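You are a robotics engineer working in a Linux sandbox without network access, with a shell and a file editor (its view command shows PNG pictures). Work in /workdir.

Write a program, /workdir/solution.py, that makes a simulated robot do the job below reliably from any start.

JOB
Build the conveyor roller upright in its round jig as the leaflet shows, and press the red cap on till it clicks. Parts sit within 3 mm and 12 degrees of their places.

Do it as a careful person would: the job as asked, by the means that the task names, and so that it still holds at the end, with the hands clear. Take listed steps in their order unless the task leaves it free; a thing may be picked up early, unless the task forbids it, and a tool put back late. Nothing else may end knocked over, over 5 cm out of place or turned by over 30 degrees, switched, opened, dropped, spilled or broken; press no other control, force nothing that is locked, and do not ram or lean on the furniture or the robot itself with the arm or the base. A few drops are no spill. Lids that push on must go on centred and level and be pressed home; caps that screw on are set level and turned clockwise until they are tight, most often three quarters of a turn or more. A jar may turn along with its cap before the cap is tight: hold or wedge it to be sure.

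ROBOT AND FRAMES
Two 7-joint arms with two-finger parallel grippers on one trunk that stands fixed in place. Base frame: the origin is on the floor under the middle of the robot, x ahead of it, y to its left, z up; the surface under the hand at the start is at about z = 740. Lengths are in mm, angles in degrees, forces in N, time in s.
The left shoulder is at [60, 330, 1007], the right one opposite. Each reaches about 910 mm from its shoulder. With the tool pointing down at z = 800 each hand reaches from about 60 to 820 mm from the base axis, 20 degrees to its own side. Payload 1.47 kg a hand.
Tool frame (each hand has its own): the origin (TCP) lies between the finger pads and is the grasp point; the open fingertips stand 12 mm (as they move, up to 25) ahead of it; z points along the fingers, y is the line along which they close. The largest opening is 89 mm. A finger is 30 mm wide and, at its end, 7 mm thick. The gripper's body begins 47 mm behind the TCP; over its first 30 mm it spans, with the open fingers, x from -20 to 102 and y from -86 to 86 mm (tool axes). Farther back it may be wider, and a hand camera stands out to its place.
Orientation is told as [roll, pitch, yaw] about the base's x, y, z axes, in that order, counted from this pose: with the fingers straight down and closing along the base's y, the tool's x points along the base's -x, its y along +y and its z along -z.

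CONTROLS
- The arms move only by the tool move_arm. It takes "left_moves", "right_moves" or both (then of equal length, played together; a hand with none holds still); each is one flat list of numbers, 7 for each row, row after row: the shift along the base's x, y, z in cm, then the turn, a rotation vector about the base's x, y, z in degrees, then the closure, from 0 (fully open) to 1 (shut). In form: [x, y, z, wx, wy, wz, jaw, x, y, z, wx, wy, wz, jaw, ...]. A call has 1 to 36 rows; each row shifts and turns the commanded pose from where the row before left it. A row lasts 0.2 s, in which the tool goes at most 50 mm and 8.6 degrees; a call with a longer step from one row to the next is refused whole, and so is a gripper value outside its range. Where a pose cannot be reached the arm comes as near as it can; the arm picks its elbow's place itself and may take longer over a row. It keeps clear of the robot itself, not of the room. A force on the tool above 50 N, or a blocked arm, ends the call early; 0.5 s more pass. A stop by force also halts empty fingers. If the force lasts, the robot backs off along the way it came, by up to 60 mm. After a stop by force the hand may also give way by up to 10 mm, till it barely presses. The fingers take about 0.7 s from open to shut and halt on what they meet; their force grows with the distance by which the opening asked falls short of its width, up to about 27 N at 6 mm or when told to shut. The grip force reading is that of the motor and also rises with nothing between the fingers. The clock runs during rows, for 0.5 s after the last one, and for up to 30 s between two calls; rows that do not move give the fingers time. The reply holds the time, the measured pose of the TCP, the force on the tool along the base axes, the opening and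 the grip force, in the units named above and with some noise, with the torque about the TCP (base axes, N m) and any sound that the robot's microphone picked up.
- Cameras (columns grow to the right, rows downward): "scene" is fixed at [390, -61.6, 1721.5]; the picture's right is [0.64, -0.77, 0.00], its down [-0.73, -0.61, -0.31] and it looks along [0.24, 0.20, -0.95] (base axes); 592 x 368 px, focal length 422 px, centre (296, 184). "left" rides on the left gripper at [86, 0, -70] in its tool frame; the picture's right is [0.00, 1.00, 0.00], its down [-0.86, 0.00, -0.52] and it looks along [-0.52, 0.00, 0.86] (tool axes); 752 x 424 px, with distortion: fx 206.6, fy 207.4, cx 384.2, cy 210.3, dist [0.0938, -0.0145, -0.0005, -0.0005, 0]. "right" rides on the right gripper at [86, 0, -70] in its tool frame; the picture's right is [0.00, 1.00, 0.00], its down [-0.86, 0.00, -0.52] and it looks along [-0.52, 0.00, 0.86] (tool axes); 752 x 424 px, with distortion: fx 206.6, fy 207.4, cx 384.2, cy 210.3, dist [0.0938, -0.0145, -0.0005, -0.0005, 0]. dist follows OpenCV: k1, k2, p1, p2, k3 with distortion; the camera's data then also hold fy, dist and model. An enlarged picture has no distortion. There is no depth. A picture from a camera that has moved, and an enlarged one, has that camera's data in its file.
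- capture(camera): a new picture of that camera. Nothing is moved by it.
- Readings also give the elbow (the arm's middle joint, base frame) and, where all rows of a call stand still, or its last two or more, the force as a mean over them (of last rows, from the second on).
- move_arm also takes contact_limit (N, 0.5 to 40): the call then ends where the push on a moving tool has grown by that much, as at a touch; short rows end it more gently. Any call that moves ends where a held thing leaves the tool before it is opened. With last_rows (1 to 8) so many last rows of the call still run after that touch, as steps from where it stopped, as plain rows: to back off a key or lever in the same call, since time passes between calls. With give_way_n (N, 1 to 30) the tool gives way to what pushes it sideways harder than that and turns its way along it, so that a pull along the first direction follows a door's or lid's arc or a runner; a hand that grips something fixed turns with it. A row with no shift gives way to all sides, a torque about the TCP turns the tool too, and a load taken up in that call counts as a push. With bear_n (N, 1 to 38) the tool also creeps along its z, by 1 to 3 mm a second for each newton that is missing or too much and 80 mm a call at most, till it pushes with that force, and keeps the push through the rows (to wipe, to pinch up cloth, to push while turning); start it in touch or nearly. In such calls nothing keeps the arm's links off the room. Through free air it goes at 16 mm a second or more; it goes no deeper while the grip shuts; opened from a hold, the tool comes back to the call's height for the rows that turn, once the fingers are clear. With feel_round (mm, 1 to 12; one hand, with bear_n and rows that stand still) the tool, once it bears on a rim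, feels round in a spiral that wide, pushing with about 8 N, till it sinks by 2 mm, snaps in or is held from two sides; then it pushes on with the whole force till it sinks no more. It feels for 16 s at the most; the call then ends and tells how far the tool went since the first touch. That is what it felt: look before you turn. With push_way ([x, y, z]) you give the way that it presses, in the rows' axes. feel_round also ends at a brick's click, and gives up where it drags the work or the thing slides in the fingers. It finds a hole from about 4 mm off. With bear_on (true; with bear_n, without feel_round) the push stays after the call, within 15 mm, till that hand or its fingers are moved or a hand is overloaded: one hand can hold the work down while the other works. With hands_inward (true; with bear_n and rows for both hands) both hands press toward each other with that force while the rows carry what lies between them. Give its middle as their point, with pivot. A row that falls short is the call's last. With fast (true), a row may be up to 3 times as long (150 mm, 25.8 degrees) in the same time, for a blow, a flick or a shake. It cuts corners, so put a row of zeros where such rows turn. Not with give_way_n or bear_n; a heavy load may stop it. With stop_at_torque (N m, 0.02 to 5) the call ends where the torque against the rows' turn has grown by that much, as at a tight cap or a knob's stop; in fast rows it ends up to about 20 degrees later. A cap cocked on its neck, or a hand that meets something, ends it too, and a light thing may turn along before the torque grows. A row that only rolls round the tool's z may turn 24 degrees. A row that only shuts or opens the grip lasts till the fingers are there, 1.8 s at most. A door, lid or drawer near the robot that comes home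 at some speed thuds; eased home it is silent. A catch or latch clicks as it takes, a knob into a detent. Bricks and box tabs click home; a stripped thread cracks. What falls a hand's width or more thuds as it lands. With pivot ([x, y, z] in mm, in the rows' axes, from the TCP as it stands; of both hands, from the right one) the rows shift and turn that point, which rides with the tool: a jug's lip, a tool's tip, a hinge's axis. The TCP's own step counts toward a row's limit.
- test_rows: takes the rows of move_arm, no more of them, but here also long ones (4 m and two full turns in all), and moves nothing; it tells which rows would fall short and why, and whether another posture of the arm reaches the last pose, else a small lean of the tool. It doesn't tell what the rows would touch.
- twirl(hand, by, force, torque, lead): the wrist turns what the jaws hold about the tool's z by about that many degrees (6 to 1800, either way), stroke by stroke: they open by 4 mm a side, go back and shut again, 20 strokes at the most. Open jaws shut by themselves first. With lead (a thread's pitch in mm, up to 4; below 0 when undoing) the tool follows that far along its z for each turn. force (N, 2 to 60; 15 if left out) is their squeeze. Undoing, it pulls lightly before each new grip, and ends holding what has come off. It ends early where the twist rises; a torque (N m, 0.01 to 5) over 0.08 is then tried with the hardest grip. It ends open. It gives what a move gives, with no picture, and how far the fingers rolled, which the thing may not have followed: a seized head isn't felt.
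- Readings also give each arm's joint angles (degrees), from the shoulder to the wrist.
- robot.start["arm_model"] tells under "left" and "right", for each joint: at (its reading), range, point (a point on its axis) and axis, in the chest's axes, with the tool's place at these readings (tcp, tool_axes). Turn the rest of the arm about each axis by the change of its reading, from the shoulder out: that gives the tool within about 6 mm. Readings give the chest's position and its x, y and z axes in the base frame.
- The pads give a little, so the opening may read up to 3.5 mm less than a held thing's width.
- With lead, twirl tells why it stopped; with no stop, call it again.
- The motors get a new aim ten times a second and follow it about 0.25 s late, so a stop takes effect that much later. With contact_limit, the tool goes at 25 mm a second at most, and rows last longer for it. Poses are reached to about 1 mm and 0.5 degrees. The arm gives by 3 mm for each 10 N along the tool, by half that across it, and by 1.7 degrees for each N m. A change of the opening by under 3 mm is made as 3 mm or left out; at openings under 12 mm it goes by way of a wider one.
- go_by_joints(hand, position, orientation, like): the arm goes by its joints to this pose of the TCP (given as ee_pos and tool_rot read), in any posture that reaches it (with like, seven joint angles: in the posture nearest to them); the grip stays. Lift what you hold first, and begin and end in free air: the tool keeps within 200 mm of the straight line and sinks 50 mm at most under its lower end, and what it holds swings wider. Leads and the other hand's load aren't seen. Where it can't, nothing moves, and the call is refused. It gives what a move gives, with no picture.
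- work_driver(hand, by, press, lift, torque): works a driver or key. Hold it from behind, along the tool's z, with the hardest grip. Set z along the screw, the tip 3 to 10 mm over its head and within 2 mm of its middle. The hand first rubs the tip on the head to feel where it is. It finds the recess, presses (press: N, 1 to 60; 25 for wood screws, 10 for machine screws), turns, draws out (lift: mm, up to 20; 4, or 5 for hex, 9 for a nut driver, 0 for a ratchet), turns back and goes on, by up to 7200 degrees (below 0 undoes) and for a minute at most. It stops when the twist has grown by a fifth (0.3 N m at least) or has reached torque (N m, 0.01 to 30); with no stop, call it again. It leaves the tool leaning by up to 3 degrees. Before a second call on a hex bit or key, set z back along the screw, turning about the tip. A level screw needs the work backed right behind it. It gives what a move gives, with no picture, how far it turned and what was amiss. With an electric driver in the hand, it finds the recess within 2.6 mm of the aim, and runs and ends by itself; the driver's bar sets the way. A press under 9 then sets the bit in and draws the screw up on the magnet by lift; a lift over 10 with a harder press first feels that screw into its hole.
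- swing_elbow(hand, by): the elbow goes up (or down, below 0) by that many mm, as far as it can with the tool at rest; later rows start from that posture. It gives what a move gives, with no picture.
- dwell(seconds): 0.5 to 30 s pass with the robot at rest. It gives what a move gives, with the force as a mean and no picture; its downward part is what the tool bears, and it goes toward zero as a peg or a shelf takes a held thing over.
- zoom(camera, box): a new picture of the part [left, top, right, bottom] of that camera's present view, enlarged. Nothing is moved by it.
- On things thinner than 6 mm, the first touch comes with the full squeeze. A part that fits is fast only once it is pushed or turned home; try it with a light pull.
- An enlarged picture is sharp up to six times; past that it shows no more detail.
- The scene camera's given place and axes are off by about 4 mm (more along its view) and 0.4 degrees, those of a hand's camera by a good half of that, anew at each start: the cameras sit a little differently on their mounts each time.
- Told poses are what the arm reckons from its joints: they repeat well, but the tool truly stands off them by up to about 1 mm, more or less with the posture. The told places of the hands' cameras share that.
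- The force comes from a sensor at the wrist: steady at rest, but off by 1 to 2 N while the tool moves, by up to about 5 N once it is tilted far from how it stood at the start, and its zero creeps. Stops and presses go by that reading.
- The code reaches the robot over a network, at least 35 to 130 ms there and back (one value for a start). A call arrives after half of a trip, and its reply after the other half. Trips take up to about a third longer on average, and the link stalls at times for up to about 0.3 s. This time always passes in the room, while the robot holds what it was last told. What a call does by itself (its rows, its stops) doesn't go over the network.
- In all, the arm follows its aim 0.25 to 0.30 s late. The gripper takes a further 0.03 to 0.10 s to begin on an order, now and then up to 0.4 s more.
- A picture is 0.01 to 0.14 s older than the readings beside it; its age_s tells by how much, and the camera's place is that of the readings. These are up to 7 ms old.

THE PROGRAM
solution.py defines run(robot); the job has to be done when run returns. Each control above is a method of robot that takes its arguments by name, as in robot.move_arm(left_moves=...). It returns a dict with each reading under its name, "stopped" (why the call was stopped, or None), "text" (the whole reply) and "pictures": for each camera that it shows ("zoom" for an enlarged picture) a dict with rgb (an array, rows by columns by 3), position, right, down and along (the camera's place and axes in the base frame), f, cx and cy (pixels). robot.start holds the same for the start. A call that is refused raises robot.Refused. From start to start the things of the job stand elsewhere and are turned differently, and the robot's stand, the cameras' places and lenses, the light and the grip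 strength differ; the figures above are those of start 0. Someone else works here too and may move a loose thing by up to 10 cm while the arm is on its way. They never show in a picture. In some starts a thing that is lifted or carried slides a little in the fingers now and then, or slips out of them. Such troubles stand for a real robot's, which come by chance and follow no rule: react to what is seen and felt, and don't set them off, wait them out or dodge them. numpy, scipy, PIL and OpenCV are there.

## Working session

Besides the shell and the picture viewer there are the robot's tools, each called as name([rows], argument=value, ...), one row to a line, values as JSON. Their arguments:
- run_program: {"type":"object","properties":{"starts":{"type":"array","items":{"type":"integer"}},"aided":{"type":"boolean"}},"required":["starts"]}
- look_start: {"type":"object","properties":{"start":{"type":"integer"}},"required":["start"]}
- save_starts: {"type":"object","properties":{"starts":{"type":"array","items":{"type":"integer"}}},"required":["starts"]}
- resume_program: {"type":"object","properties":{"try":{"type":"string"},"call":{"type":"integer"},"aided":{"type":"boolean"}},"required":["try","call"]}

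Start 0 reads:
t: 0.0
left_ee_pos: [453.9, 281.8, 1021.9]
left_tool_rot: [0.0, 0.0, 0.0]
left_force: [0.0, 0.0, 0.0]
left_torque: [0.0, 0.0, 0.0]
left_grip_width: 88.8
left_grip_force: 0.2
left_joint angles: [67.2, -26.8, -50.4, 123.2, -21.0, 75.7, -154.5]
left_elbow: [57.8, 439.9, 1283.9]
right_ee_pos: [477.5, -117.5, 1010.2]
right_tool_rot: [0.0, 0.0, -0.1]
right_force: [0.0, 0.0, 0.0]
right_torque: [0.0, 0.0, 0.0]
right_grip_width: 88.8
right_grip_force: 0.0
right_joint angles: [22.8, -1.6, 4.1, 111.7, 0.2, 69.9, -153.1]
right_elbow: [98.9, -309.0, 1300.9]
chest position: [0.1, 0.1, 1006.8]
chest axes: [[1.0, -0.0002, 0.0], [0.0002, 1.0, 0.0], [0.0, 0.0, 1.0]]
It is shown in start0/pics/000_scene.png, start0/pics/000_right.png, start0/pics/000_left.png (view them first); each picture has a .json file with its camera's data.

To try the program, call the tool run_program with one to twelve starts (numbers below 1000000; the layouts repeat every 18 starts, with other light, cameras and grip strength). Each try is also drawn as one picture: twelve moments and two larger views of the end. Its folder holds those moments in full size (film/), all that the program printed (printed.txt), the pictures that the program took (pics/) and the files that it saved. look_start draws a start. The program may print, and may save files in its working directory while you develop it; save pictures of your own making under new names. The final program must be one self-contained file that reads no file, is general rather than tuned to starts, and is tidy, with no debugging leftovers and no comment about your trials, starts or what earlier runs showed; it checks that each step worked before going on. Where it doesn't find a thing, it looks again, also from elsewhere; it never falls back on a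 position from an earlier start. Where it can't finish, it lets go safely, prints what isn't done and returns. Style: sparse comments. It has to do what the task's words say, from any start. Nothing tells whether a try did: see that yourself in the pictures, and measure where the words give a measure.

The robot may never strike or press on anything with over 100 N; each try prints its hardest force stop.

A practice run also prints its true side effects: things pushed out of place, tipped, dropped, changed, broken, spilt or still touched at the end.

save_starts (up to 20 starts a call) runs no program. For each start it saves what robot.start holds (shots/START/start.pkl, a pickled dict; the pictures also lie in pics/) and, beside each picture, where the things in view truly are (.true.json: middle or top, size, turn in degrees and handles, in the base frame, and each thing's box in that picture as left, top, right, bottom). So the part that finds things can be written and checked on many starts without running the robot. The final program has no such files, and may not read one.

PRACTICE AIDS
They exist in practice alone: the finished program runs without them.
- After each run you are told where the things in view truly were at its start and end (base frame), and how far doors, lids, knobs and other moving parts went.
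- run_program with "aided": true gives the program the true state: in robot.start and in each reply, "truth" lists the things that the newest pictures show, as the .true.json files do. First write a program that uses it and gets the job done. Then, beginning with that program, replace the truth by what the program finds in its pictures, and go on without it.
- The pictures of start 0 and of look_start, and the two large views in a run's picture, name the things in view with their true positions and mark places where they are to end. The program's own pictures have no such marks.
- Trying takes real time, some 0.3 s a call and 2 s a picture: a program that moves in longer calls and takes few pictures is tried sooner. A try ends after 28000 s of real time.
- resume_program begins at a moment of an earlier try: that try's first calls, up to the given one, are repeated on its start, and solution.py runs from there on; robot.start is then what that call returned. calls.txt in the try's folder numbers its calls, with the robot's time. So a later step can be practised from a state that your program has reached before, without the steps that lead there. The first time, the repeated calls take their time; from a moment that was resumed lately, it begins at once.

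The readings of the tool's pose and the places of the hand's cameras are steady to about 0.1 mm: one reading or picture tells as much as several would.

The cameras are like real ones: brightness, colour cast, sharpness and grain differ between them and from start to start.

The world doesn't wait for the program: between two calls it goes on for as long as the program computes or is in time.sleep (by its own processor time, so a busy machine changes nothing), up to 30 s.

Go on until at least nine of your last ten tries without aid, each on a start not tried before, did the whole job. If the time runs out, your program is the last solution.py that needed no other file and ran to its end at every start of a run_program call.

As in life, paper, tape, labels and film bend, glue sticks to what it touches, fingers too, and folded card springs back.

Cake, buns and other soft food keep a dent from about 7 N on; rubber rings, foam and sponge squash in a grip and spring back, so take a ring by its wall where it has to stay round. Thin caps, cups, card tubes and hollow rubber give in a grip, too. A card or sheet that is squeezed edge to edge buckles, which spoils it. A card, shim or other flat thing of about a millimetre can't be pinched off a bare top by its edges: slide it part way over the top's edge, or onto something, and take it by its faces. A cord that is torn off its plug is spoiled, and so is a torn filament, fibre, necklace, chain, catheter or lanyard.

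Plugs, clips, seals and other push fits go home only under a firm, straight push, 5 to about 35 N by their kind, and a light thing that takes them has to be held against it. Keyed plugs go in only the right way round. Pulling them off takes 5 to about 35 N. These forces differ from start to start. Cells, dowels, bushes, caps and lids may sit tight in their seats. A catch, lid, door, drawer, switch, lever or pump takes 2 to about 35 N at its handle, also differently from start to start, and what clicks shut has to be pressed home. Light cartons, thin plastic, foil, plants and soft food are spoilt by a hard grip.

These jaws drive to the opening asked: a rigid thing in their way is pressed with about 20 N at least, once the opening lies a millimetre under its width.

```bash
cd /workdir && ls -laR . | head -50 && for f in start0/pics/*.json; do echo $f; cat $f; echo; done
```

```text
.:
total 16
drwxr-xr-x  4 agent agent 4096 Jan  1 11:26 .
drwxr-xr-x 22 root  root  4096 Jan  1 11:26 ..
drwxr-xr-x  2 agent agent 4096 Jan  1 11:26 pics
drwxr-xr-x  3 agent agent 4096 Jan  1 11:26 start0

./pics:
total 8
drwxr-xr-x 2 agent agent 4096 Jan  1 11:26 .
drwxr-xr-x 4 agent agent 4096 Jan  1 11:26 ..

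./start0:
total 12
drwxr-xr-x 3 agent agent 4096 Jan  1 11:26 .
drwxr-xr-x 4 agent agent 4096 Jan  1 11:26 ..
drwxr-xr-x 2 agent agent 4096 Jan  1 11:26 pics

./start0/pics:
total 1132
drwxr-xr-x 2 agent agent   4096 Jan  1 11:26 .
drwxr-xr-x 3 agent agent   4096 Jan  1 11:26 ..
-rw-r--r-- 1 agent agent    274 Jan  1  1970 000_left.json
-rw-r--r-- 1 agent agent 408718 Jan  1  1970 000_left.png
-rw-r--r-- 1 agent agent    275 Jan  1  1970 000_right.json
-rw-r--r-- 1 agent agent 381498 Jan  1  1970 000_right.png
-rw-r--r-- 1 agent agent    196 Jan  1  1970 000_scene.json
-rw-r--r-- 1 agent agent 340516 Jan  1  1970 000_scene.png
start0/pics/000_left.json
{"position": [368.1, 281.8, 1092.8], "right": [-0.0007, 1.0, -0.0018], "down": [0.8565, 0.0015, 0.5163], "along": [0.5163, -0.0012, -0.8565], "f": 206.6, "cx": 384.2, "cy": 210.3, "fy": 207.4, "dist": [0.0938, -0.0145, -0.0005, -0.0005, 0], "model": "radial", "age_s": 0.04}
start0/pics/000_right.json
{"position": [392.6, -117.6, 1081.4], "right": [0.0008, 1.0, -0.0006], "down": [0.8559, -0.0004, 0.5171], "along": [0.5171, -0.001, -0.8559], "f": 206.6, "cx": 384.2, "cy": 210.3, "fy": 207.4, "dist": [0.0938, -0.0145, -0.0005, -0.0005, 0], "model": "radial", "age_s": 0.038}
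start0/pics/000_scene.json
{"position": [390.0, -61.6, 1721.5], "right": [0.6434, -0.7655, 0.0], "down": [-0.7277, -0.6116, -0.3105], "along": [0.2377, 0.1998, -0.9506], "f": 422.2, "cx": 296.0, "cy": 184.0, "age_s": 0.046}
```

View /workdir/start0/pics/000_scene.png

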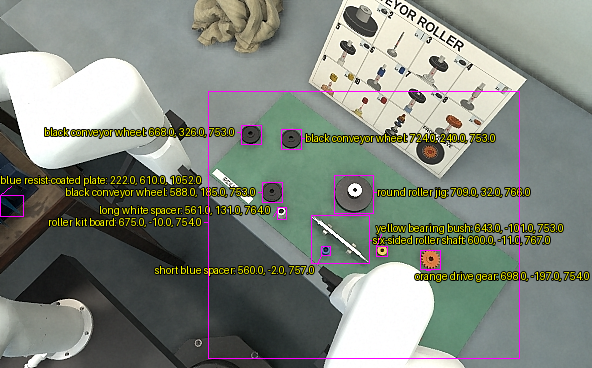

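View /workdir/start0/pics/000_right.png

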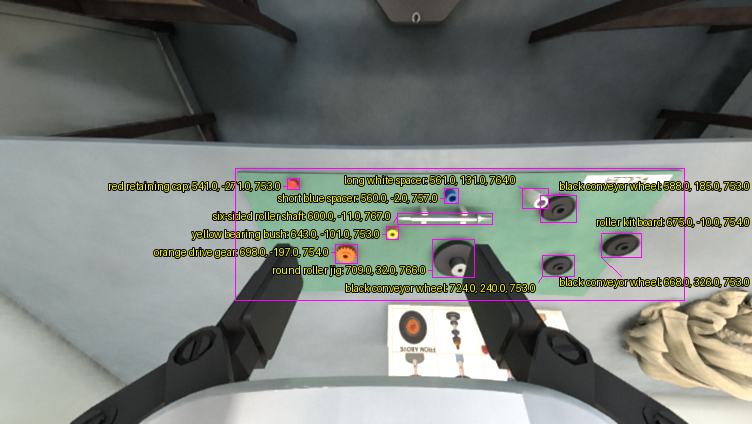

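View /workdir/start0/pics/000_left.png

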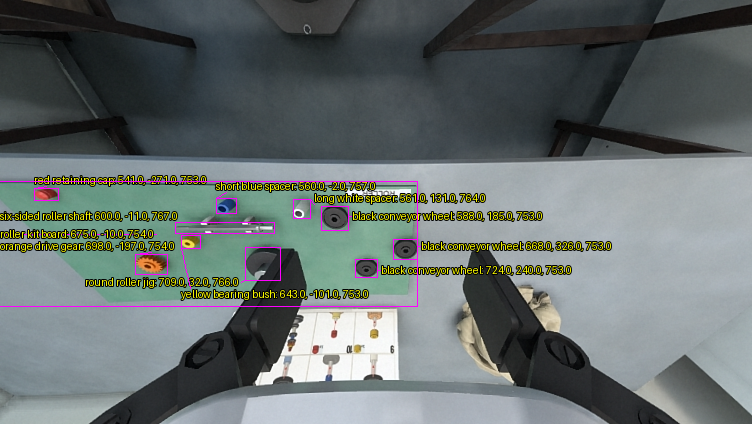

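save_starts(starts=[0,1,2,3,4,5,6,7])

```text
shots/0: start.pkl, pics/000_scene.true.json, pics/000_right.true.json, pics/000_left.true.json
shots/1: start.pkl, pics/000_scene.true.json, pics/000_right.true.json, pics/000_left.true.json
shots/2: start.pkl, pics/000_scene.true.json, pics/000_right.true.json, pics/000_left.true.json
shots/3: start.pkl, pics/000_scene.true.json, pics/000_right.true.json, pics/000_left.true.json
shots/4: start.pkl, pics/000_scene.true.json, pics/000_right.true.json, pics/000_left.true.json
shots/5: start.pkl, pics/000_scene.true.json, pics/000_right.true.json, pics/000_left.true.json
shots/6: start.pkl, pics/000_scene.true.json, pics/000_right.true.json, pics/000_left.true.json
shots/7: start.pkl, pics/000_scene.true.json, pics/000_right.true.json, pics/000_left.true.json
```

```bash
cd /workdir && cat > solution.py <<'EOF'
import numpy as np
from PIL import Image
def run(robot):
    print(robot.start.keys())
    print(robot.start['text'])
    print(robot.start.get('truth'))
    print(robot.start['arm_model'])
    for i,b in enumerate([[300,0,540,190],[305,0,425,90],[400,30,530,130],[305,60,425,150],[380,100,500,190],[220,110,400,280]]):
        r=robot.zoom(camera='scene',box=b)
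        p=r['pictures']['zoom']
        print({k:v for k,v in p.items() if k!='rgb'},p['rgb'].shape)
        Image.fromarray(p['rgb']).save(f'z{i}.png')
    print(r['text'])
EOF
nproc; free -g; python3 -c "import cv2,scipy,numpy;print(cv2.__version__,scipy.__version__,numpy.__version__)"; pip list 2>/dev/null
```

```text
2
               total        used        free      shared  buff/cache   available
Mem:               3           0           3           0           0           3
Swap:              0           0           0
4.12.0 1.16.1 2.3.5
```

run_program(starts=[0], aided=true)

```text
start 0: the program ran to its end; ended at 1 s after 6 calls; force stops 0; side effects: none; picture: runs/002_start0/film.png
truly, at the start (base frame, mm): round roller jig middle [709.0, 32.0, 766.0], turned -38.0 degrees; six-sided roller shaft middle [600.0, -11.0, 767.0], turned -100.0 degrees; black conveyor wheel middle [588.0, 185.0, 753.0], turned 178.0 degrees; long white spacer middle [561.0, 131.0, 764.0], turned -30.0 degrees; black conveyor wheel middle [668.0, 326.0, 753.0], turned -9.0 degrees; short blue spacer middle [560.0, -2.0, 757.0], turned -66.0 degrees; black conveyor wheel middle [724.0, 240.0, 753.0], turned -76.0 degrees; orange drive gear middle [698.0, -197.0, 754.0], turned -39.0 degrees; yellow bearing bush middle [643.0, -101.0, 753.0], turned 134.0 degrees; red retaining cap middle [541.0, -271.0, 753.0], turned -119.0 degrees; roller kit board middle [675.0, -10.0, 754.0], turned -90.0 degrees; blue resist-coated plate middle [222.0, 610.0, 1052.0], turned -90.0 degrees
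truly, at the end (base frame, mm): round roller jig middle [709.0, 32.0, 766.0], turned -38.0 degrees; six-sided roller shaft middle [600.0, -11.0, 767.0], turned -100.0 degrees; black conveyor wheel middle [588.0, 185.0, 753.0], turned 178.0 degrees; long white spacer middle [561.0, 131.0, 764.0], turned -30.0 degrees; black conveyor wheel middle [668.0, 326.0, 753.0], turned -9.0 degrees; short blue spacer middle [560.0, -2.0, 757.0], turned -66.0 degrees; black conveyor wheel middle [724.0, 240.0, 753.0], turned -76.0 degrees; orange drive gear middle [698.0, -197.0, 754.0], turned -39.0 degrees; yellow bearing bush middle [643.0, -101.0, 753.0], turned 134.0 degrees; red retaining cap middle [541.0, -271.0, 753.0], turned -119.0 degrees; roller kit board middle [675.0, -10.0, 754.0], turned -90.0 degrees; blue resist-coated plate middle [222.0, 610.0, 1052.0], turned -90.0 degrees
8], [0.4296, 0.903, -0.0007], [0.0007, 0.0005, 1.0]], 'slides': [False, False, False, False, False, False, False], 'tcp': [453.8, 281.9, 15.0], 'tool_axes': [[-1.0, -0.0004, 0.0007], [-0.0004, 1.0, -0.0005], [-0.0007, -0.0005, -1.0]]}, 'right': {'at': [22.76, -1.63, 4.15, 111.67, 0.15, 69.93, -153.09], 'range': [[-175.0, 175.0], [-116.0, 118.0], [-175.0, 175.0], [-3.0, 181.0], [-175.0, 175.0], [-95.0, 178.0], [-175.0, 175.0]], 'point': [[60.0, -330.0, 0.0], [60.0, -330.0, 0.0], [52.3, -333.2, 292.9], [99.1, -309.5, 294.4], [409.8, -151.9, 249.8], [409.8, -151.9, 249.8], [477.6, -117.5, 152.8]], 'axis': [[0.0, 0.0, 1.0], [-0.3869, 0.9221, 0.0], [-0.0262, -0.011, 0.9996], [-0.4525, 0.8918, -0.0021], [0.838, 0.4245, -0.3428], [-0.4517, 0.8922, 0.0005], [0.0002, 0.0006, -1.0]], 'slides': [False, False, False, False, False, False, False], 'tcp': [477.6, -117.4, 3.0], 'tool_axes': [[-1.0, 0.0009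, -0.0002], [0.0009, 1.0, 0.0006], [0.0002, 0.0006, -1.0]]}}
{'position': array([ 390. ,  -61.6, 1721.5]), 'right': array([ 0.6434, -0.7655,  0.    ]), 'down': array([-0.7277, -0.6116, -0.3105]), 'along': array([ 0.2377,  0.1998, -0.9506]), 'f': 817.8, 'cx': 55.8, 'cy': 356.4, 'age_s': 0.049} (368, 592, 3)
{'position': array([ 390. ,  -61.6, 1721.5]), 'right': array([ 0.6434, -0.7655,  0.    ]), 'down': array([-0.7277, -0.6116, -0.3105]), 'along': array([ 0.2377,  0.1998, -0.9506]), 'f': 1726.5, 'cx': 13.9, 'cy': 752.4, 'age_s': 0.056} (368, 592, 3)
{'position': array([ 390. ,  -61.6, 1721.5]), 'right': array([ 0.6434, -0.7655,  0.    ]), 'down': array([-0.7277, -0.6116, -0.3105]), 'along': array([ 0.2377,  0.1998, -0.9506]), 'f': 1553.8, 'cx': -325.9, 'cy': 566.7, 'age_s': 0.073} (368, 592, 3)
{'position': array([ 390. ,  -61.6, 1721.5]), 'right': array([ 0.6434, -0.7655,  0.    ]), 'down': array([-0.7277, -0.6116, -0.3105]), 'along': array([ 0.2377,  0.1998, -0.9506]), 'f': 1726.5, 'cx': 13.9, 'cy': 507.0, 'age_s': 0.034} (368, 592, 3)
{'position': array([ 390. ,  -61.6, 1721.5]), 'right': array([ 0.6434, -0.7655,  0.    ]), 'down': array([-0.7277, -0.6116, -0.3105]), 'along': array([ 0.2377,  0.1998, -0.9506]), 'f': 1726.5, 'cx': -292.8, 'cy': 343.5, 'age_s': 0.051} (368, 592, 3)
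{'position': array([ 390. ,  -61.6, 1721.5]), 'right': array([ 0.6434, -0.7655,  0.    ]), 'down': array([-0.7277, -0.6116, -0.3105]), 'along': array([ 0.2377,  0.1998, -0.9506]), 'f': 914.0, 'cx': 265.7, 'cy': 160.2, 'age_s': 0.042} (368, 592, 3)
2.16 times; it has an f, cx and cy of its own
```

```bash
cd /workdir && ls -R runs | head -60; cat runs/002_start0/printed.txt | head -c 9000; echo; cat shots/0/pics/000_scene.true.json
```

```text
runs:
002_start0

runs/002_start0:
calls.txt
film
film.png
pics
printed.txt
solution.py
z0.png
z1.png
z2.png
z3.png
z4.png
z5.png

runs/002_start0/film:
00_0s.png
01_0s.png
02_0s.png
03_0s.png
04_0s.png
05_0s.png
06_1s.png
07_1s.png
08_1s.png
09_1s.png
10_1s.png
11_1s.png

runs/002_start0/pics:
000_left.json
000_left.png
000_right.json
000_right.png
000_scene.json
000_scene.png
001_zoom.json
001_zoom.png
002_zoom.json
002_zoom.png
003_zoom.json
003_zoom.png
004_zoom.json
004_zoom.png
005_zoom.json
005_zoom.png
006_zoom.json
006_zoom.png
dict_keys(['stopped', 'text', 't', 'left_ee_pos', 'left_tool_rot', 'left_force', 'left_torque', 'left_grip_width', 'left_grip_force', 'left_joint angles', 'left_elbow', 'right_ee_pos', 'right_tool_rot', 'right_force', 'right_torque', 'right_grip_width', 'right_grip_force', 'right_joint angles', 'right_elbow', 'chest position', 'chest axes', 'truth', 'pictures', 'arm_model'])
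t: 0.0
left_ee_pos: [453.9, 281.8, 1021.9]
left_tool_rot: [0.0, 0.0, 0.0]
left_force: [0.0, 0.0, 0.0]
left_torque: [0.0, 0.0, 0.0]
left_grip_width: 88.8
left_grip_force: 0.2
left_joint angles: [67.2, -26.8, -50.4, 123.2, -21.0, 75.7, -154.5]
left_elbow: [57.8, 439.9, 1283.9]
right_ee_pos: [477.5, -117.5, 1010.2]
right_tool_rot: [0.0, 0.0, -0.1]
right_force: [0.0, 0.0, 0.0]
right_torque: [0.0, 0.0, 0.0]
right_grip_width: 88.8
right_grip_force: 0.0
right_joint angles: [22.8, -1.6, 4.1, 111.7, 0.2, 69.9, -153.1]
right_elbow: [98.9, -309.0, 1300.9]
chest position: [0.1, 0.1, 1006.8]
chest axes: [[1.0, -0.0002, 0.0], [0.0002, 1.0, 0.0], [0.0, 0.0, 1.0]]
[{'name': 'round roller jig', 'centre': [709.0, 32.0, 766.0], 'size': [90.0, 90.0, 41.0], 'yaw': -38.0, 'tilt': 0, 'foot_top_z': [746.0, 787.0]}, {'name': 'six-sided roller shaft', 'centre': [600.0, -11.0, 767.0], 'size': [18.0, 18.0, 165.0], 'yaw': -100.0, 'tilt': 90, 'foot_top_z': [758.0, 776.0]}, {'name': 'black conveyor wheel', 'centre': [588.0, 185.0, 753.0], 'size': [50.0, 50.0, 14.0], 'yaw': 178.0, 'tilt': 0, 'foot_top_z': [746.0, 760.0]}, {'name': 'long white spacer', 'centre': [561.0, 131.0, 764.0], 'size': [19.0, 19.0, 36.0], 'yaw': -30.0, 'tilt': 0, 'foot_top_z': [746.0, 782.0]}, {'name': 'black conveyor wheel', 'centre': [668.0, 326.0, 753.0], 'size': [50.0, 50.0, 14.0], 'yaw': -9.0, 'tilt': 0, 'foot_top_z': [746.0, 760.0]}, {'name': 'short blue spacer', 'centre': [560.0, -2.0, 757.0], 'size': [19.0, 19.0, 22.0], 'yaw': -66.0, 'tilt': 0, 'foot_top_z': [746.0, 768.0]}, {'name': 'black conveyor wheel', 'centre': [724.0, 240.0, 753.0], 'size': [50.0, 50.0, 14.0], 'yaw': -76.0, 'tilt': 0, 'foot_top_z': [746.0, 760.0]}, {'name': 'orange drive gear', 'centre': [698.0, -197.0, 754.0], 'size': [42.0, 42.0, 16.0], 'yaw': -39.0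, 'tilt': 0, 'foot_top_z': [746.0, 762.0]}, {'name': 'yellow bearing bush', 'centre': [643.0, -101.0, 753.0], 'size': [22.0, 22.0, 14.0], 'yaw': 134.0, 'tilt': 0, 'foot_top_z': [746.0, 760.0]}, {'name': 'red retaining cap', 'centre': [541.0, -271.0, 753.0], 'size': [16.0, 16.0, 14.0], 'yaw': -119.0, 'tilt': 0, 'foot_top_z': [746.0, 760.0]}, {'name': 'roller kit board', 'centre': [675.0, -10.0, 754.0], 'size': [700.0, 300.0, 28.0], 'yaw': -90.0, 'tilt': 0, 'foot_top_z': [740.0, 768.0]}, {'name': 'blue resist-coated plate', 'centre': [222.0, 610.0, 1052.0], 'size': [295.0, 200.0, 1.0], 'yaw': -90.0, 'tilt': 84, 'foot_top_z': [953.0, 1152.0]}]
{'left': {'at': [67.18, -26.8, -50.38, 123.18, -20.96, 75.67, -154.53], 'range': [[-175.0, 175.0], [-116.0, 118.0], [-175.0, 175.0], [-3.0, 181.0], [-175.0, 175.0], [-95.0, 178.0], [-175.0, 175.0]], 'point': [[60.0, 330.0, 0.0], [60.0, 330.0, 0.0], [8.8, 451.8, 261.5], [57.6, 439.9, 276.6], [385.4, 314.7, 261.8], [385.4, 314.7, 261.8], [453.9, 282.0, 164.8]], 'axis': [[0.0, 0.0, -1.0], [0.9217, 0.3879, 0.0], [0.1749, -0.4155, -0.8926], [0.321, 0.8811, -0.3473], [-0.8748, 0.4164, 0.2478], [0.4296, 0.903, -0.0007], [0.0007, 0.0005, 1.0]], 'slides': [False, False, False, False, False, False, False], 'tcp': [453.8, 281.9, 15.0], 'tool_axes': [[-1.0, -0.0004, 0.0007], [-0.0004, 1.0, -0.0005], [-0.0007, -0.0005, -1.0]]}, 'right': {'at': [22.76, -1.63, 4.15, 111.67, 0.15, 69.93, -153.09], 'range': [[-175.0, 175.0], [-116.0, 118.0], [-175.0, 175.0], [-3.0, 181.0], [-175.0, 175.0], [-95.0, 178.0], [-175.0, 175.0]], 'point': [[60.0, -330.0, 0.0], [60.0, -330.0, 0.0], [52.3, -333.2, 292.9], [99.1, -309.5, 294.4], [409.8, -151.9, 249.8], [409.8, -151.9, 249.8], [477.6, -117.5, 152.8]], 'axis': [[0.0, 0.0, 1.0], [-0.3869, 0.9221, 0.0], [-0.0262, -0.011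, 0.9996], [-0.4525, 0.8918, -0.0021], [0.838, 0.4245, -0.3428], [-0.4517, 0.8922, 0.0005], [0.0002, 0.0006, -1.0]], 'slides': [False, False, False, False, False, False, False], 'tcp': [477.6, -117.4, 3.0], 'tool_axes': [[-1.0, 0.0009, -0.0002], [0.0009, 1.0, 0.0006], [0.0002, 0.0006, -1.0]]}}
{'position': array([ 390. ,  -61.6, 1721.5]), 'right': array([ 0.6434, -0.7655,  0.    ]), 'down': array([-0.7277, -0.6116, -0.3105]), 'along': array([ 0.2377,  0.1998, -0.9506]), 'f': 817.8, 'cx': 55.8, 'cy': 356.4, 'age_s': 0.049} (368, 592, 3)
{'position': array([ 390. ,  -61.6, 1721.5]), 'right': array([ 0.6434, -0.7655,  0.    ]), 'down': array([-0.7277, -0.6116, -0.3105]), 'along': array([ 0.2377,  0.1998, -0.9506]), 'f': 1726.5, 'cx': 13.9, 'cy': 752.4, 'age_s': 0.056} (368, 592, 3)
{'position': array([ 390. ,  -61.6, 1721.5]), 'right': array([ 0.6434, -0.7655,  0.    ]), 'down': array([-0.7277, -0.6116, -0.3105]), 'along': array([ 0.2377,  0.1998, -0.9506]), 'f': 1553.8, 'cx': -325.9, 'cy': 566.7, 'age_s': 0.073} (368, 592, 3)
{'position': array([ 390. ,  -61.6, 1721.5]), 'right': array([ 0.6434, -0.7655,  0.    ]), 'down': array([-0.7277, -0.6116, -0.3105]), 'along': array([ 0.2377,  0.1998, -0.9506]), 'f': 1726.5, 'cx': 13.9, 'cy': 507.0, 'age_s': 0.034} (368, 592, 3)
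{'position': array([ 390. ,  -61.6, 1721.5]), 'right': array([ 0.6434, -0.7655,  0.    ]), 'down': array([-0.7277, -0.6116, -0.3105]), 'along': array([ 0.2377,  0.1998, -0.9506]), 'f': 1726.5, 'cx': -292.8, 'cy': 343.5, 'age_s': 0.051} (368, 592, 3)
{'position': array([ 390. ,  -61.6, 1721.5]), 'right': array([ 0.6434, -0.7655,  0.    ]), 'down': array([-0.7277, -0.6116, -0.3105]), 'along': array([ 0.2377,  0.1998, -0.9506]), 'f': 914.0, 'cx': 265.7, 'cy': 160.2, 'age_s': 0.042} (368, 592, 3)
2.16 times; it has an f, cx and cy of its own

{"time_s": 0.0, "things": [{"name": "round roller jig", "centre": [709.0, 32.0, 766.0], "size": [90.0, 90.0, 41.0], "yaw": -38.0, "tilt": 0, "foot_top_z": [746.0, 787.0], "box": [334, 175, 373, 213]}, {"name": "six-sided roller shaft", "centre": [600.0, -11.0, 767.0], "size": [18.0, 18.0, 165.0], "yaw": -100.0, "tilt": 90, "foot_top_z": [758.0, 776.0], "box": [311, 215, 369, 263]}, {"name": "black conveyor wheel", "centre": [588.0, 185.0, 753.0], "size": [50.0, 50.0, 14.0], "yaw": 178.0, "tilt": 0, "foot_top_z": [746.0, 760.0], "box": [262, 182, 282, 202]}, {"name": "long white spacer", "centre": [561.0, 131.0, 764.0], "size": [19.0, 19.0, 36.0], "yaw": -30.0, "tilt": 0, "foot_top_z": [746.0, 782.0], "box": [277, 207, 286, 219]}, {"name": "black conveyor wheel", "centre": [668.0, 326.0, 753.0], "size": [50.0, 50.0, 14.0], "yaw": -9.0, "tilt": 0, "foot_top_z": [746.0, 760.0], "box": [241, 125, 261, 144]}, {"name": "short blue spacer", "centre": [560.0, -2.0, 757.0], "size": [19.0, 19.0, 22.0], "yaw": -66.0, "tilt": 0, "foot_top_z": [746.0, 768.0], "box": [321, 246, 330, 255]}, {"name": "black conveyor wheel", "centre": [724.0, 240.0, 753.0], "size": [50.0, 50.0, 14.0], "yaw": -76.0, "tilt": 0, "foot_top_z": [746.0, 760.0], "box": [281, 129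, 301, 149]}, {"name": "orange drive gear", "centre": [698.0, -197.0, 754.0], "size": [42.0, 42.0, 16.0], "yaw": -39.0, "tilt": 0, "foot_top_z": [746.0, 762.0], "box": [420, 250, 440, 269]}, {"name": "yellow bearing bush", "centre": [643.0, -101.0, 753.0], "size": [22.0, 22.0, 14.0], "yaw": 134.0, "tilt": 0, "foot_top_z": [746.0, 760.0], "box": [376, 246, 387, 256]}, {"name": "red retaining cap", "centre": [541.0, -271.0, 753.0], "size": [16.0, 16.0, 14.0], "yaw": -119.0, "tilt": 0, "foot_top_z": [746.0, 760.0]}, {"name": "roller kit board", "centre": [675.0, -10.0, 754.0], "size": [700.0, 300.0, 28.0], "yaw": -90.0, "tilt": 0, "foot_top_z": [740.0, 768.0], "box": [208, 91, 519, 358]}, {"name": "blue resist-coated plate", "centre": [222.0, 610.0, 1052.0], "size": [295.0, 200.0, 1.0], "yaw": -90.0, "tilt": 84, "foot_top_z": [953.0, 1152.0], "box": [0, 195, 23, 216]}]}
```

View /workdir/runs/002_start0/z0.png

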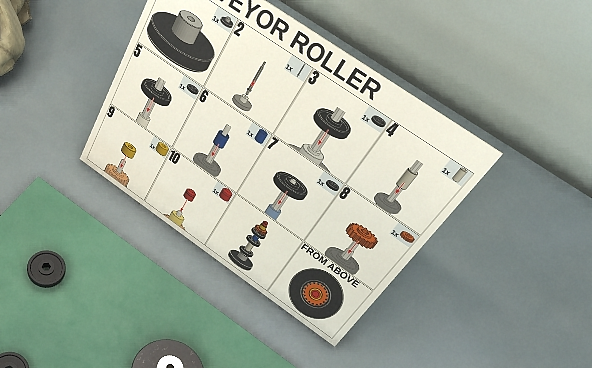

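View /workdir/runs/002_start0/z5.png

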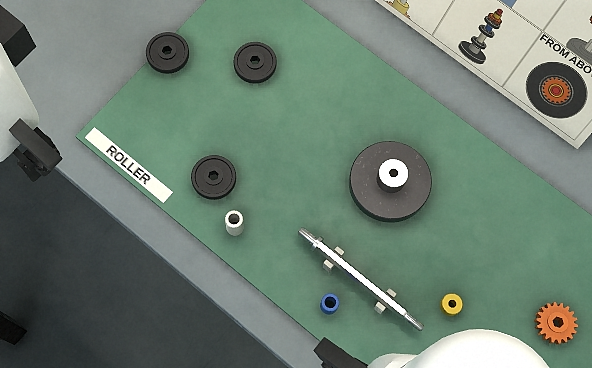

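View /workdir/runs/002_start0/film.png

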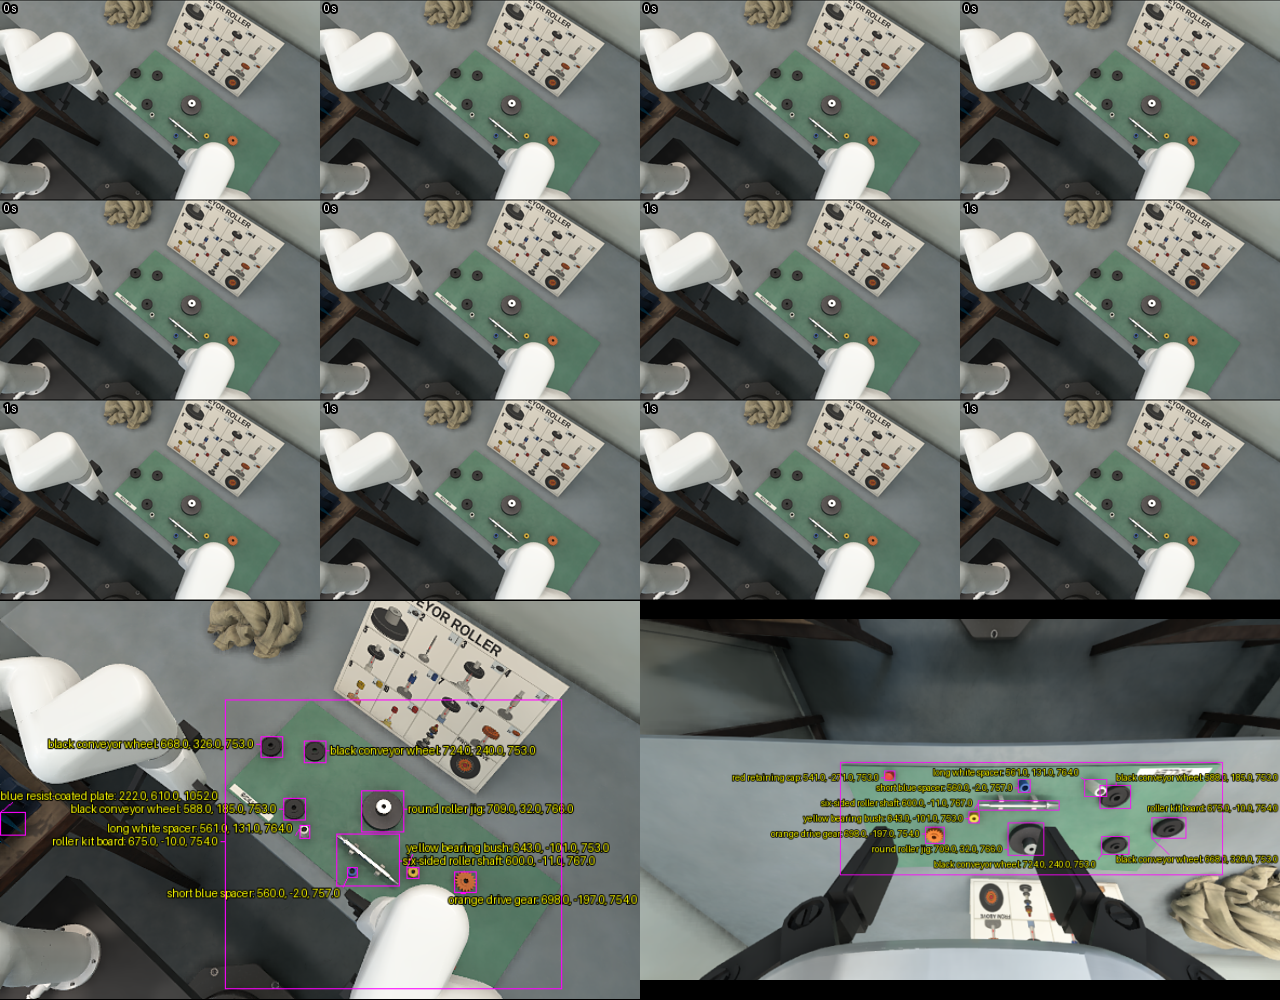

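```bash
cd /workdir && python3 -c "
from PIL import Image
import json
W=Image.new('RGB',(592*3,368*3))
for i in range(8):
    W.paste(Image.open(f'shots/{i}/pics/000_scene.png'),((i%3)*592,(i//3)*368))
W.save('m.png')
import pickle
for i in range(8):
    s=pickle.load(open(f'shots/{i}/start.pkl','rb'))
    print(i,s['left_ee_pos'],s['right_ee_pos'],s['left_tool_rot'],s['right_tool_rot'],s['chest position'],s['pictures']['scene']['position'],s['pictures']['scene']['f'])
    seen={}
    for c in ['scene','left','right']:
        for t in json.load(open(f'shots/{i}/pics/000_{c}.true.json'))['things']:
            seen[(t['name'],tuple(t['centre']))]=t
    for k,t in sorted(seen.items()): print('   ',t['name'],t['centre'],t['size'],t['yaw'],t['tilt'],t['foot_top_z'])
"
```

```text
0 [453.9, 281.8, 1021.9] [477.5, -117.5, 1010.2] [0.0, 0.0, 0.0] [0.0, 0.0, -0.1] [0.1, 0.1, 1006.8] [ 390.   -61.6 1721.5] 422.2
    black conveyor wheel [588.0, 185.0, 753.0] [50.0, 50.0, 14.0] 178.0 0 [746.0, 760.0]
    black conveyor wheel [668.0, 326.0, 753.0] [50.0, 50.0, 14.0] -9.0 0 [746.0, 760.0]
    black conveyor wheel [724.0, 240.0, 753.0] [50.0, 50.0, 14.0] -76.0 0 [746.0, 760.0]
    blue resist-coated plate [222.0, 610.0, 1052.0] [295.0, 200.0, 1.0] -90.0 84 [953.0, 1152.0]
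    long white spacer [561.0, 131.0, 764.0] [19.0, 19.0, 36.0] -30.0 0 [746.0, 782.0]
    orange drive gear [698.0, -197.0, 754.0] [42.0, 42.0, 16.0] -39.0 0 [746.0, 762.0]
    red retaining cap [541.0, -271.0, 753.0] [16.0, 16.0, 14.0] -119.0 0 [746.0, 760.0]
    roller kit board [675.0, -10.0, 754.0] [700.0, 300.0, 28.0] -90.0 0 [740.0, 768.0]
    round roller jig [709.0, 32.0, 766.0] [90.0, 90.0, 41.0] -38.0 0 [746.0, 787.0]
    short blue spacer [560.0, -2.0, 757.0] [19.0, 19.0, 22.0] -66.0 0 [746.0, 768.0]
    six-sided roller shaft [600.0, -11.0, 767.0] [18.0, 18.0, 165.0] -100.0 90 [758.0, 776.0]
    yellow bearing bush [643.0, -101.0, 753.0] [22.0, 22.0, 14.0] 134.0 0 [746.0, 760.0]
1 [440.9, 139.2, 1045.7] [410.9, -213.1, 1063.5] [0.0, 0.1, 0.0] [-0.1, -0.1, 0.0] [-0.0, -0.1, 1007.0] [ 410.6   14.6 1735.1] 419.4
    black conveyor wheel [550.0, 131.0, 753.0] [50.0, 50.0, 14.0] -56.0 0 [746.0, 760.0]
    black conveyor wheel [583.0, 238.0, 753.0] [50.0, 50.0, 14.0] 104.0 0 [746.0, 760.0]
    black conveyor wheel [754.0, -117.0, 753.0] [50.0, 50.0, 14.0] 164.0 0 [746.0, 760.0]
    long white spacer [669.0, 67.0, 764.0] [19.0, 19.0, 36.0] -69.0 0 [746.0, 782.0]
    orange drive gear [573.0, -178.0, 754.0] [42.0, 42.0, 16.0] 97.0 0 [746.0, 762.0]
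    red retaining cap [477.0, 49.0, 753.0] [16.0, 16.0, 14.0] 65.0 0 [746.0, 760.0]
    roller kit board [625.0, -10.0, 754.0] [700.0, 300.0, 28.0] -90.0 0 [740.0, 768.0]
    round roller jig [639.0, -45.0, 766.0] [90.0, 90.0, 41.0] 152.0 0 [746.0, 787.0]
    short blue spacer [462.0, -164.0, 751.0] [19.0, 19.0, 22.0] 98.0 0 [740.0, 762.0]
    six-sided roller shaft [550.0, -11.0, 767.0] [18.0, 18.0, 165.0] -91.0 90 [758.0, 776.0]
    yellow bearing bush [469.0, -238.0, 751.0] [22.0, 22.0, 14.0] -107.0 24 [739.0, 763.0]
2 [372.7, 274.6, 1078.4] [451.5, -101.7, 1054.1] [0.0, 0.0, 0.0] [0.0, 0.0, -0.1] [0.1, 0.1, 1006.8] [4.0320e+02 5.0000e-01 1.7396e+03] 412.1
    black conveyor wheel [494.0, 65.0, 753.0] [50.0, 50.0, 14.0] 15.0 0 [746.0, 760.0]
    black conveyor wheel [548.0, 245.0, 753.0] [50.0, 50.0, 14.0] 122.0 0 [746.0, 760.0]
    black conveyor wheel [634.0, 265.0, 753.0] [50.0, 50.0, 14.0] 154.0 0 [746.0, 760.0]
    blue resist-coated plate [142.0, 610.0, 1052.0] [295.0, 200.0, 1.0] -90.0 84 [953.0, 1152.0]
    long white spacer [706.0, -176.0, 764.0] [19.0, 19.0, 36.0] -70.0 0 [746.0, 782.0]
    orange drive gear [464.0, -11.0, 751.0] [42.0, 42.0, 16.0] -11.0 17 [735.0, 766.0]
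    red retaining cap [718.0, -128.0, 753.0] [16.0, 16.0, 14.0] -153.0 0 [746.0, 760.0]
    roller kit board [625.0, -10.0, 754.0] [700.0, 300.0, 28.0] -90.0 0 [740.0, 768.0]
    round roller jig [679.0, 67.0, 766.0] [90.0, 90.0, 41.0] 150.0 0 [746.0, 787.0]
    short blue spacer [736.0, -221.0, 757.0] [19.0, 19.0, 22.0] -56.0 0 [746.0, 768.0]
    six-sided roller shaft [550.0, -11.0, 767.0] [18.0, 18.0, 165.0] -107.0 90 [758.0, 776.0]
    yellow bearing bush [670.0, -112.0, 753.0] [22.0, 22.0, 14.0] -38.0 0 [746.0, 760.0]
3 [397.9, 236.2, 1073.7] [379.3, -97.3, 1088.1] [0.0, 0.0, -0.1] [0.0, 0.0, 0.0] [-0.1, -0.2, 1006.8] [ 312.6 -119.2 1713.6] 481.1
    black conveyor wheel [564.0, 247.0, 753.0] [50.0, 50.0, 14.0] -144.0 0 [746.0, 760.0]
    black conveyor wheel [654.0, 166.0, 753.0] [50.0, 50.0, 14.0] 178.0 0 [746.0, 760.0]
    black conveyor wheel [687.0, 290.0, 753.0] [50.0, 50.0, 14.0] 142.0 0 [746.0, 760.0]
    long white spacer [701.0, -33.0, 764.0] [19.0, 19.0, 36.0] 54.0 0 [746.0, 782.0]
    orange drive gear [570.0, -207.0, 754.0] [42.0, 42.0, 16.0] -12.0 0 [746.0, 762.0]
    red retaining cap [781.0, -130.0, 753.0] [16.0, 16.0, 14.0] 57.0 0 [746.0, 760.0]
    round roller jig [698.0, 46.0, 766.0] [90.0, 90.0, 41.0] -179.0 0 [746.0, 787.0]
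    short blue spacer [792.0, -255.0, 757.0] [19.0, 19.0, 22.0] 101.0 0 [746.0, 768.0]
    six-sided roller shaft [600.0, -11.0, 767.0] [18.0, 18.0, 165.0] -94.0 90 [758.0, 776.0]
    yellow bearing bush [577.0, -309.0, 753.0] [22.0, 22.0, 14.0] 37.0 0 [746.0, 760.0]
4 [438.8, 147.6, 1049.4] [431.2, -167.5, 1007.6] [0.0, 0.0, 0.0] [0.0, 0.0, 0.0] [0.1, 0.0, 1007.1] [ 505.8  179.7 1762.7] 464.2
    black conveyor wheel [567.0, 198.0, 751.0] [50.0, 50.0, 14.0] 160.0 15 [736.0, 766.0]
    black conveyor wheel [579.0, 78.0, 753.0] [50.0, 50.0, 14.0] -10.0 0 [746.0, 760.0]
    black conveyor wheel [740.0, 222.0, 753.0] [50.0, 50.0, 14.0] -56.0 0 [746.0, 760.0]
    long white spacer [795.0, -255.0, 764.0] [19.0, 19.0, 36.0] 76.0 0 [746.0, 782.0]
    orange drive gear [599.0, -120.0, 754.0] [42.0, 42.0, 16.0] 80.0 0 [746.0, 762.0]
    red retaining cap [718.0, 71.0, 753.0] [16.0, 16.0, 14.0] 30.0 0 [746.0, 760.0]
    roller kit board [725.0, 40.0, 754.0] [700.0, 300.0, 28.0] -90.0 0 [740.0, 768.0]
    round roller jig [649.0, -244.0, 766.0] [90.0, 90.0, 41.0] -118.0 0 [746.0, 787.0]
    short blue spacer [598.0, -20.0, 757.0] [19.0, 19.0, 22.0] -30.0 0 [746.0, 768.0]
    six-sided roller shaft [650.0, 39.0, 767.0] [18.0, 18.0, 165.0] -35.0 90 [758.0, 776.0]
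    yellow bearing bush [842.0, -195.0, 753.0] [22.0, 22.0, 14.0] -17.0 0 [746.0, 760.0]
5 [488.9, 318.8, 995.4] [544.1, -87.0, 1012.0] [0.1, -0.1, 0.0] [-0.1, 0.1, 0.0] [-0.1, -0.0, 1007.3] [ 398.6  115.3 1755.1] 362.5
    black conveyor wheel [487.0, 180.0, 753.0] [50.0, 50.0, 14.0] 52.0 0 [746.0, 760.0]
    black conveyor wheel [614.0, 185.0, 753.0] [50.0, 50.0, 14.0] -13.0 0 [746.0, 760.0]
    black conveyor wheel [621.0, 276.0, 753.0] [50.0, 50.0, 14.0] 139.0 0 [746.0, 760.0]
    long white spacer [512.0, -106.0, 764.0] [19.0, 19.0, 36.0] -169.0 0 [746.0, 782.0]
    orange drive gear [607.0, -299.0, 754.0] [42.0, 42.0, 16.0] 164.0 0 [746.0, 762.0]
    red retaining cap [549.0, -216.0, 753.0] [16.0, 16.0, 14.0] 50.0 0 [746.0, 760.0]
    roller kit board [625.0, -10.0, 754.0] [700.0, 300.0, 28.0] -90.0 0 [740.0, 768.0]
    round roller jig [650.0, 49.0, 766.0] [90.0, 90.0, 41.0] 96.0 0 [746.0, 787.0]
    short blue spacer [714.0, -145.0, 757.0] [19.0, 19.0, 22.0] 63.0 0 [746.0, 768.0]
    six-sided roller shaft [550.0, -11.0, 767.0] [18.0, 18.0, 165.0] -95.0 90 [758.0, 776.0]
    yellow bearing bush [746.0, -43.0, 753.0] [22.0, 22.0, 14.0] -58.0 0 [746.0, 760.0]
6 [505.0, 271.9, 1006.8] [430.9, -169.5, 1057.7] [-0.1, -0.1, 0.1] [0.0, -0.1, -0.1] [-0.1, 0.2, 1007.0] [ 247.4  148.2 1694.4] 396.8
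    black conveyor wheel [493.0, -44.0, 753.0] [50.0, 50.0, 14.0] -140.0 0 [746.0, 760.0]
    black conveyor wheel [550.0, 259.0, 753.0] [50.0, 50.0, 14.0] 7.0 0 [746.0, 760.0]
    black conveyor wheel [673.0, 177.0, 753.0] [50.0, 50.0, 14.0] -7.0 0 [746.0, 760.0]
    long white spacer [718.0, -93.0, 764.0] [19.0, 19.0, 36.0] 88.0 0 [746.0, 782.0]
    orange drive gear [478.0, -228.0, 754.0] [42.0, 42.0, 16.0] 116.0 0 [746.0, 762.0]
    red retaining cap [577.0, -223.0, 753.0] [16.0, 16.0, 14.0] 162.0 0 [746.0, 760.0]
    roller kit board [625.0, -10.0, 754.0] [700.0, 300.0, 28.0] -90.0 0 [740.0, 768.0]
    round roller jig [664.0, 53.0, 766.0] [90.0, 90.0, 41.0] -66.0 0 [746.0, 787.0]
    short blue spacer [639.0, -179.0, 757.0] [19.0, 19.0, 22.0] 113.0 0 [746.0, 768.0]
    six-sided roller shaft [550.0, -11.0, 767.0] [18.0, 18.0, 165.0] -100.0 90 [758.0, 776.0]
    yellow bearing bush [495.0, -168.0, 753.0] [22.0, 22.0, 14.0] 83.0 0 [746.0, 760.0]
7 [403.8, 226.7, 1080.6] [436.9, -153.7, 1023.1] [0.0, 0.0, 0.0] [0.0, 0.0, -0.1] [-0.0, -0.1, 1007.0] [ 306.6 -151.3 1722.1] 505.5
    black conveyor wheel [559.0, 229.0, 753.0] [50.0, 50.0, 14.0] 25.0 0 [746.0, 760.0]
    black conveyor wheel [626.0, 310.0, 753.0] [50.0, 50.0, 14.0] -121.0 0 [746.0, 760.0]
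    black conveyor wheel [732.0, 109.0, 753.0] [50.0, 50.0, 14.0] -54.0 0 [746.0, 760.0]
    long white spacer [794.0, -201.0, 764.0] [19.0, 19.0, 36.0] -176.0 0 [746.0, 782.0]
    orange drive gear [778.0, -260.0, 754.0] [42.0, 42.0, 16.0] 156.0 0 [746.0, 762.0]
    red retaining cap [754.0, -94.0, 753.0] [16.0, 16.0, 14.0] 179.0 0 [746.0, 760.0]
    roller kit board [675.0, -10.0, 754.0] [700.0, 300.0, 28.0] -90.0 0 [740.0, 768.0]
    round roller jig [678.0, -71.0, 766.0] [90.0, 90.0, 41.0] 178.0 0 [746.0, 787.0]
    short blue spacer [790.0, -79.0, 757.0] [19.0, 19.0, 22.0] 140.0 0 [746.0, 768.0]
    six-sided roller shaft [600.0, -11.0, 767.0] [18.0, 18.0, 165.0] -87.0 90 [758.0, 776.0]
    yellow bearing bush [559.0, -76.0, 753.0] [22.0, 22.0, 14.0] -57.0 0 [746.0, 760.0]
```

View /workdir/m.png

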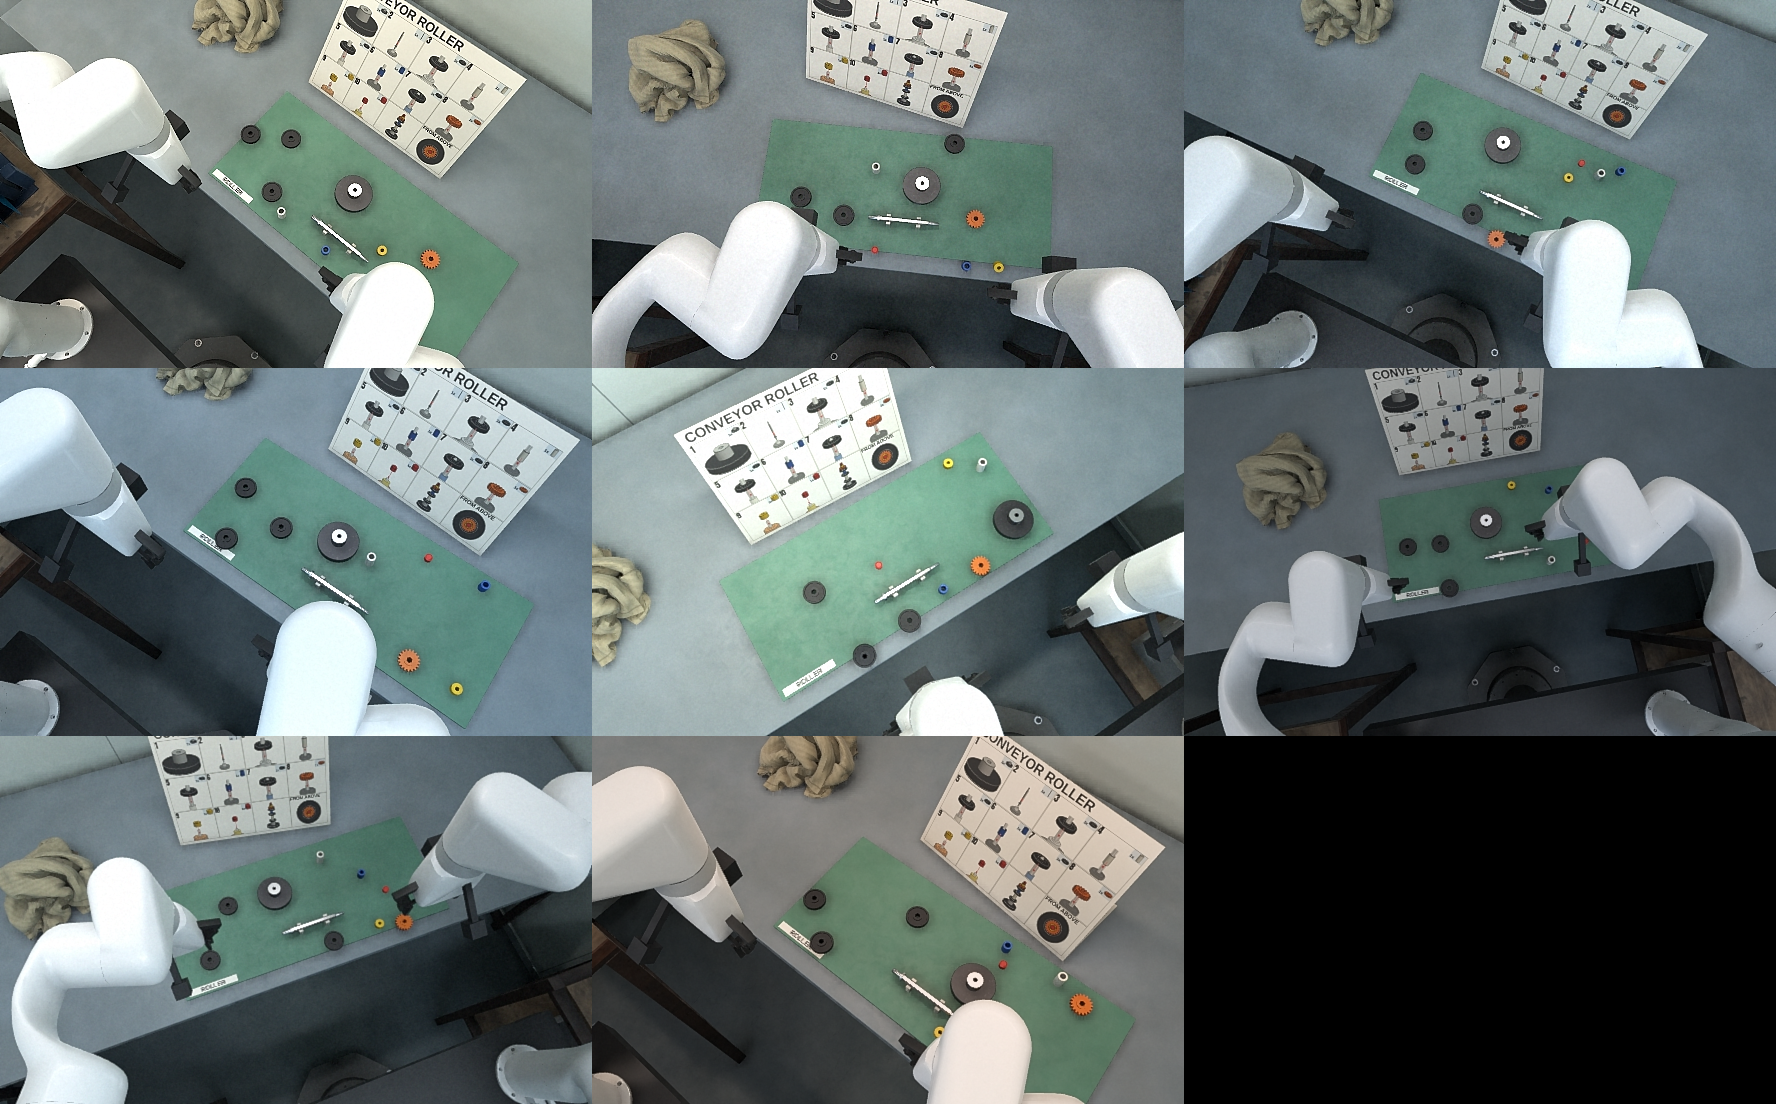

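```bash
cd /workdir && cat > solution.py <<'EOF'
import numpy as np
from PIL import Image
def run(robot):
    k=0
    W=Image.new('RGB',(592*3,368*3))
    for j in range(3):
        for i in range(3):
            x=85+i*80;y=10+j*52
            r=robot.zoom(camera='scene',box=[x,y,x+90,y+56])
            W.paste(Image.fromarray(r['pictures']['zoom']['rgb']),(i*592,j*368))
    W.save('leaf.png')
    W=Image.new('RGB',(592*2,368*2))
    for k,(x,y) in enumerate([(315,215),(420,150),(222,225),(370,205)]):
        r=robot.zoom(camera='scene',box=[x-45,y-28,x+45,y+28])
        W.paste(Image.fromarray(r['pictures']['zoom']['rgb']),(k%2*592,k//2*368))
    W.save('parts.png')
EOF
```

```text
(no output)
```

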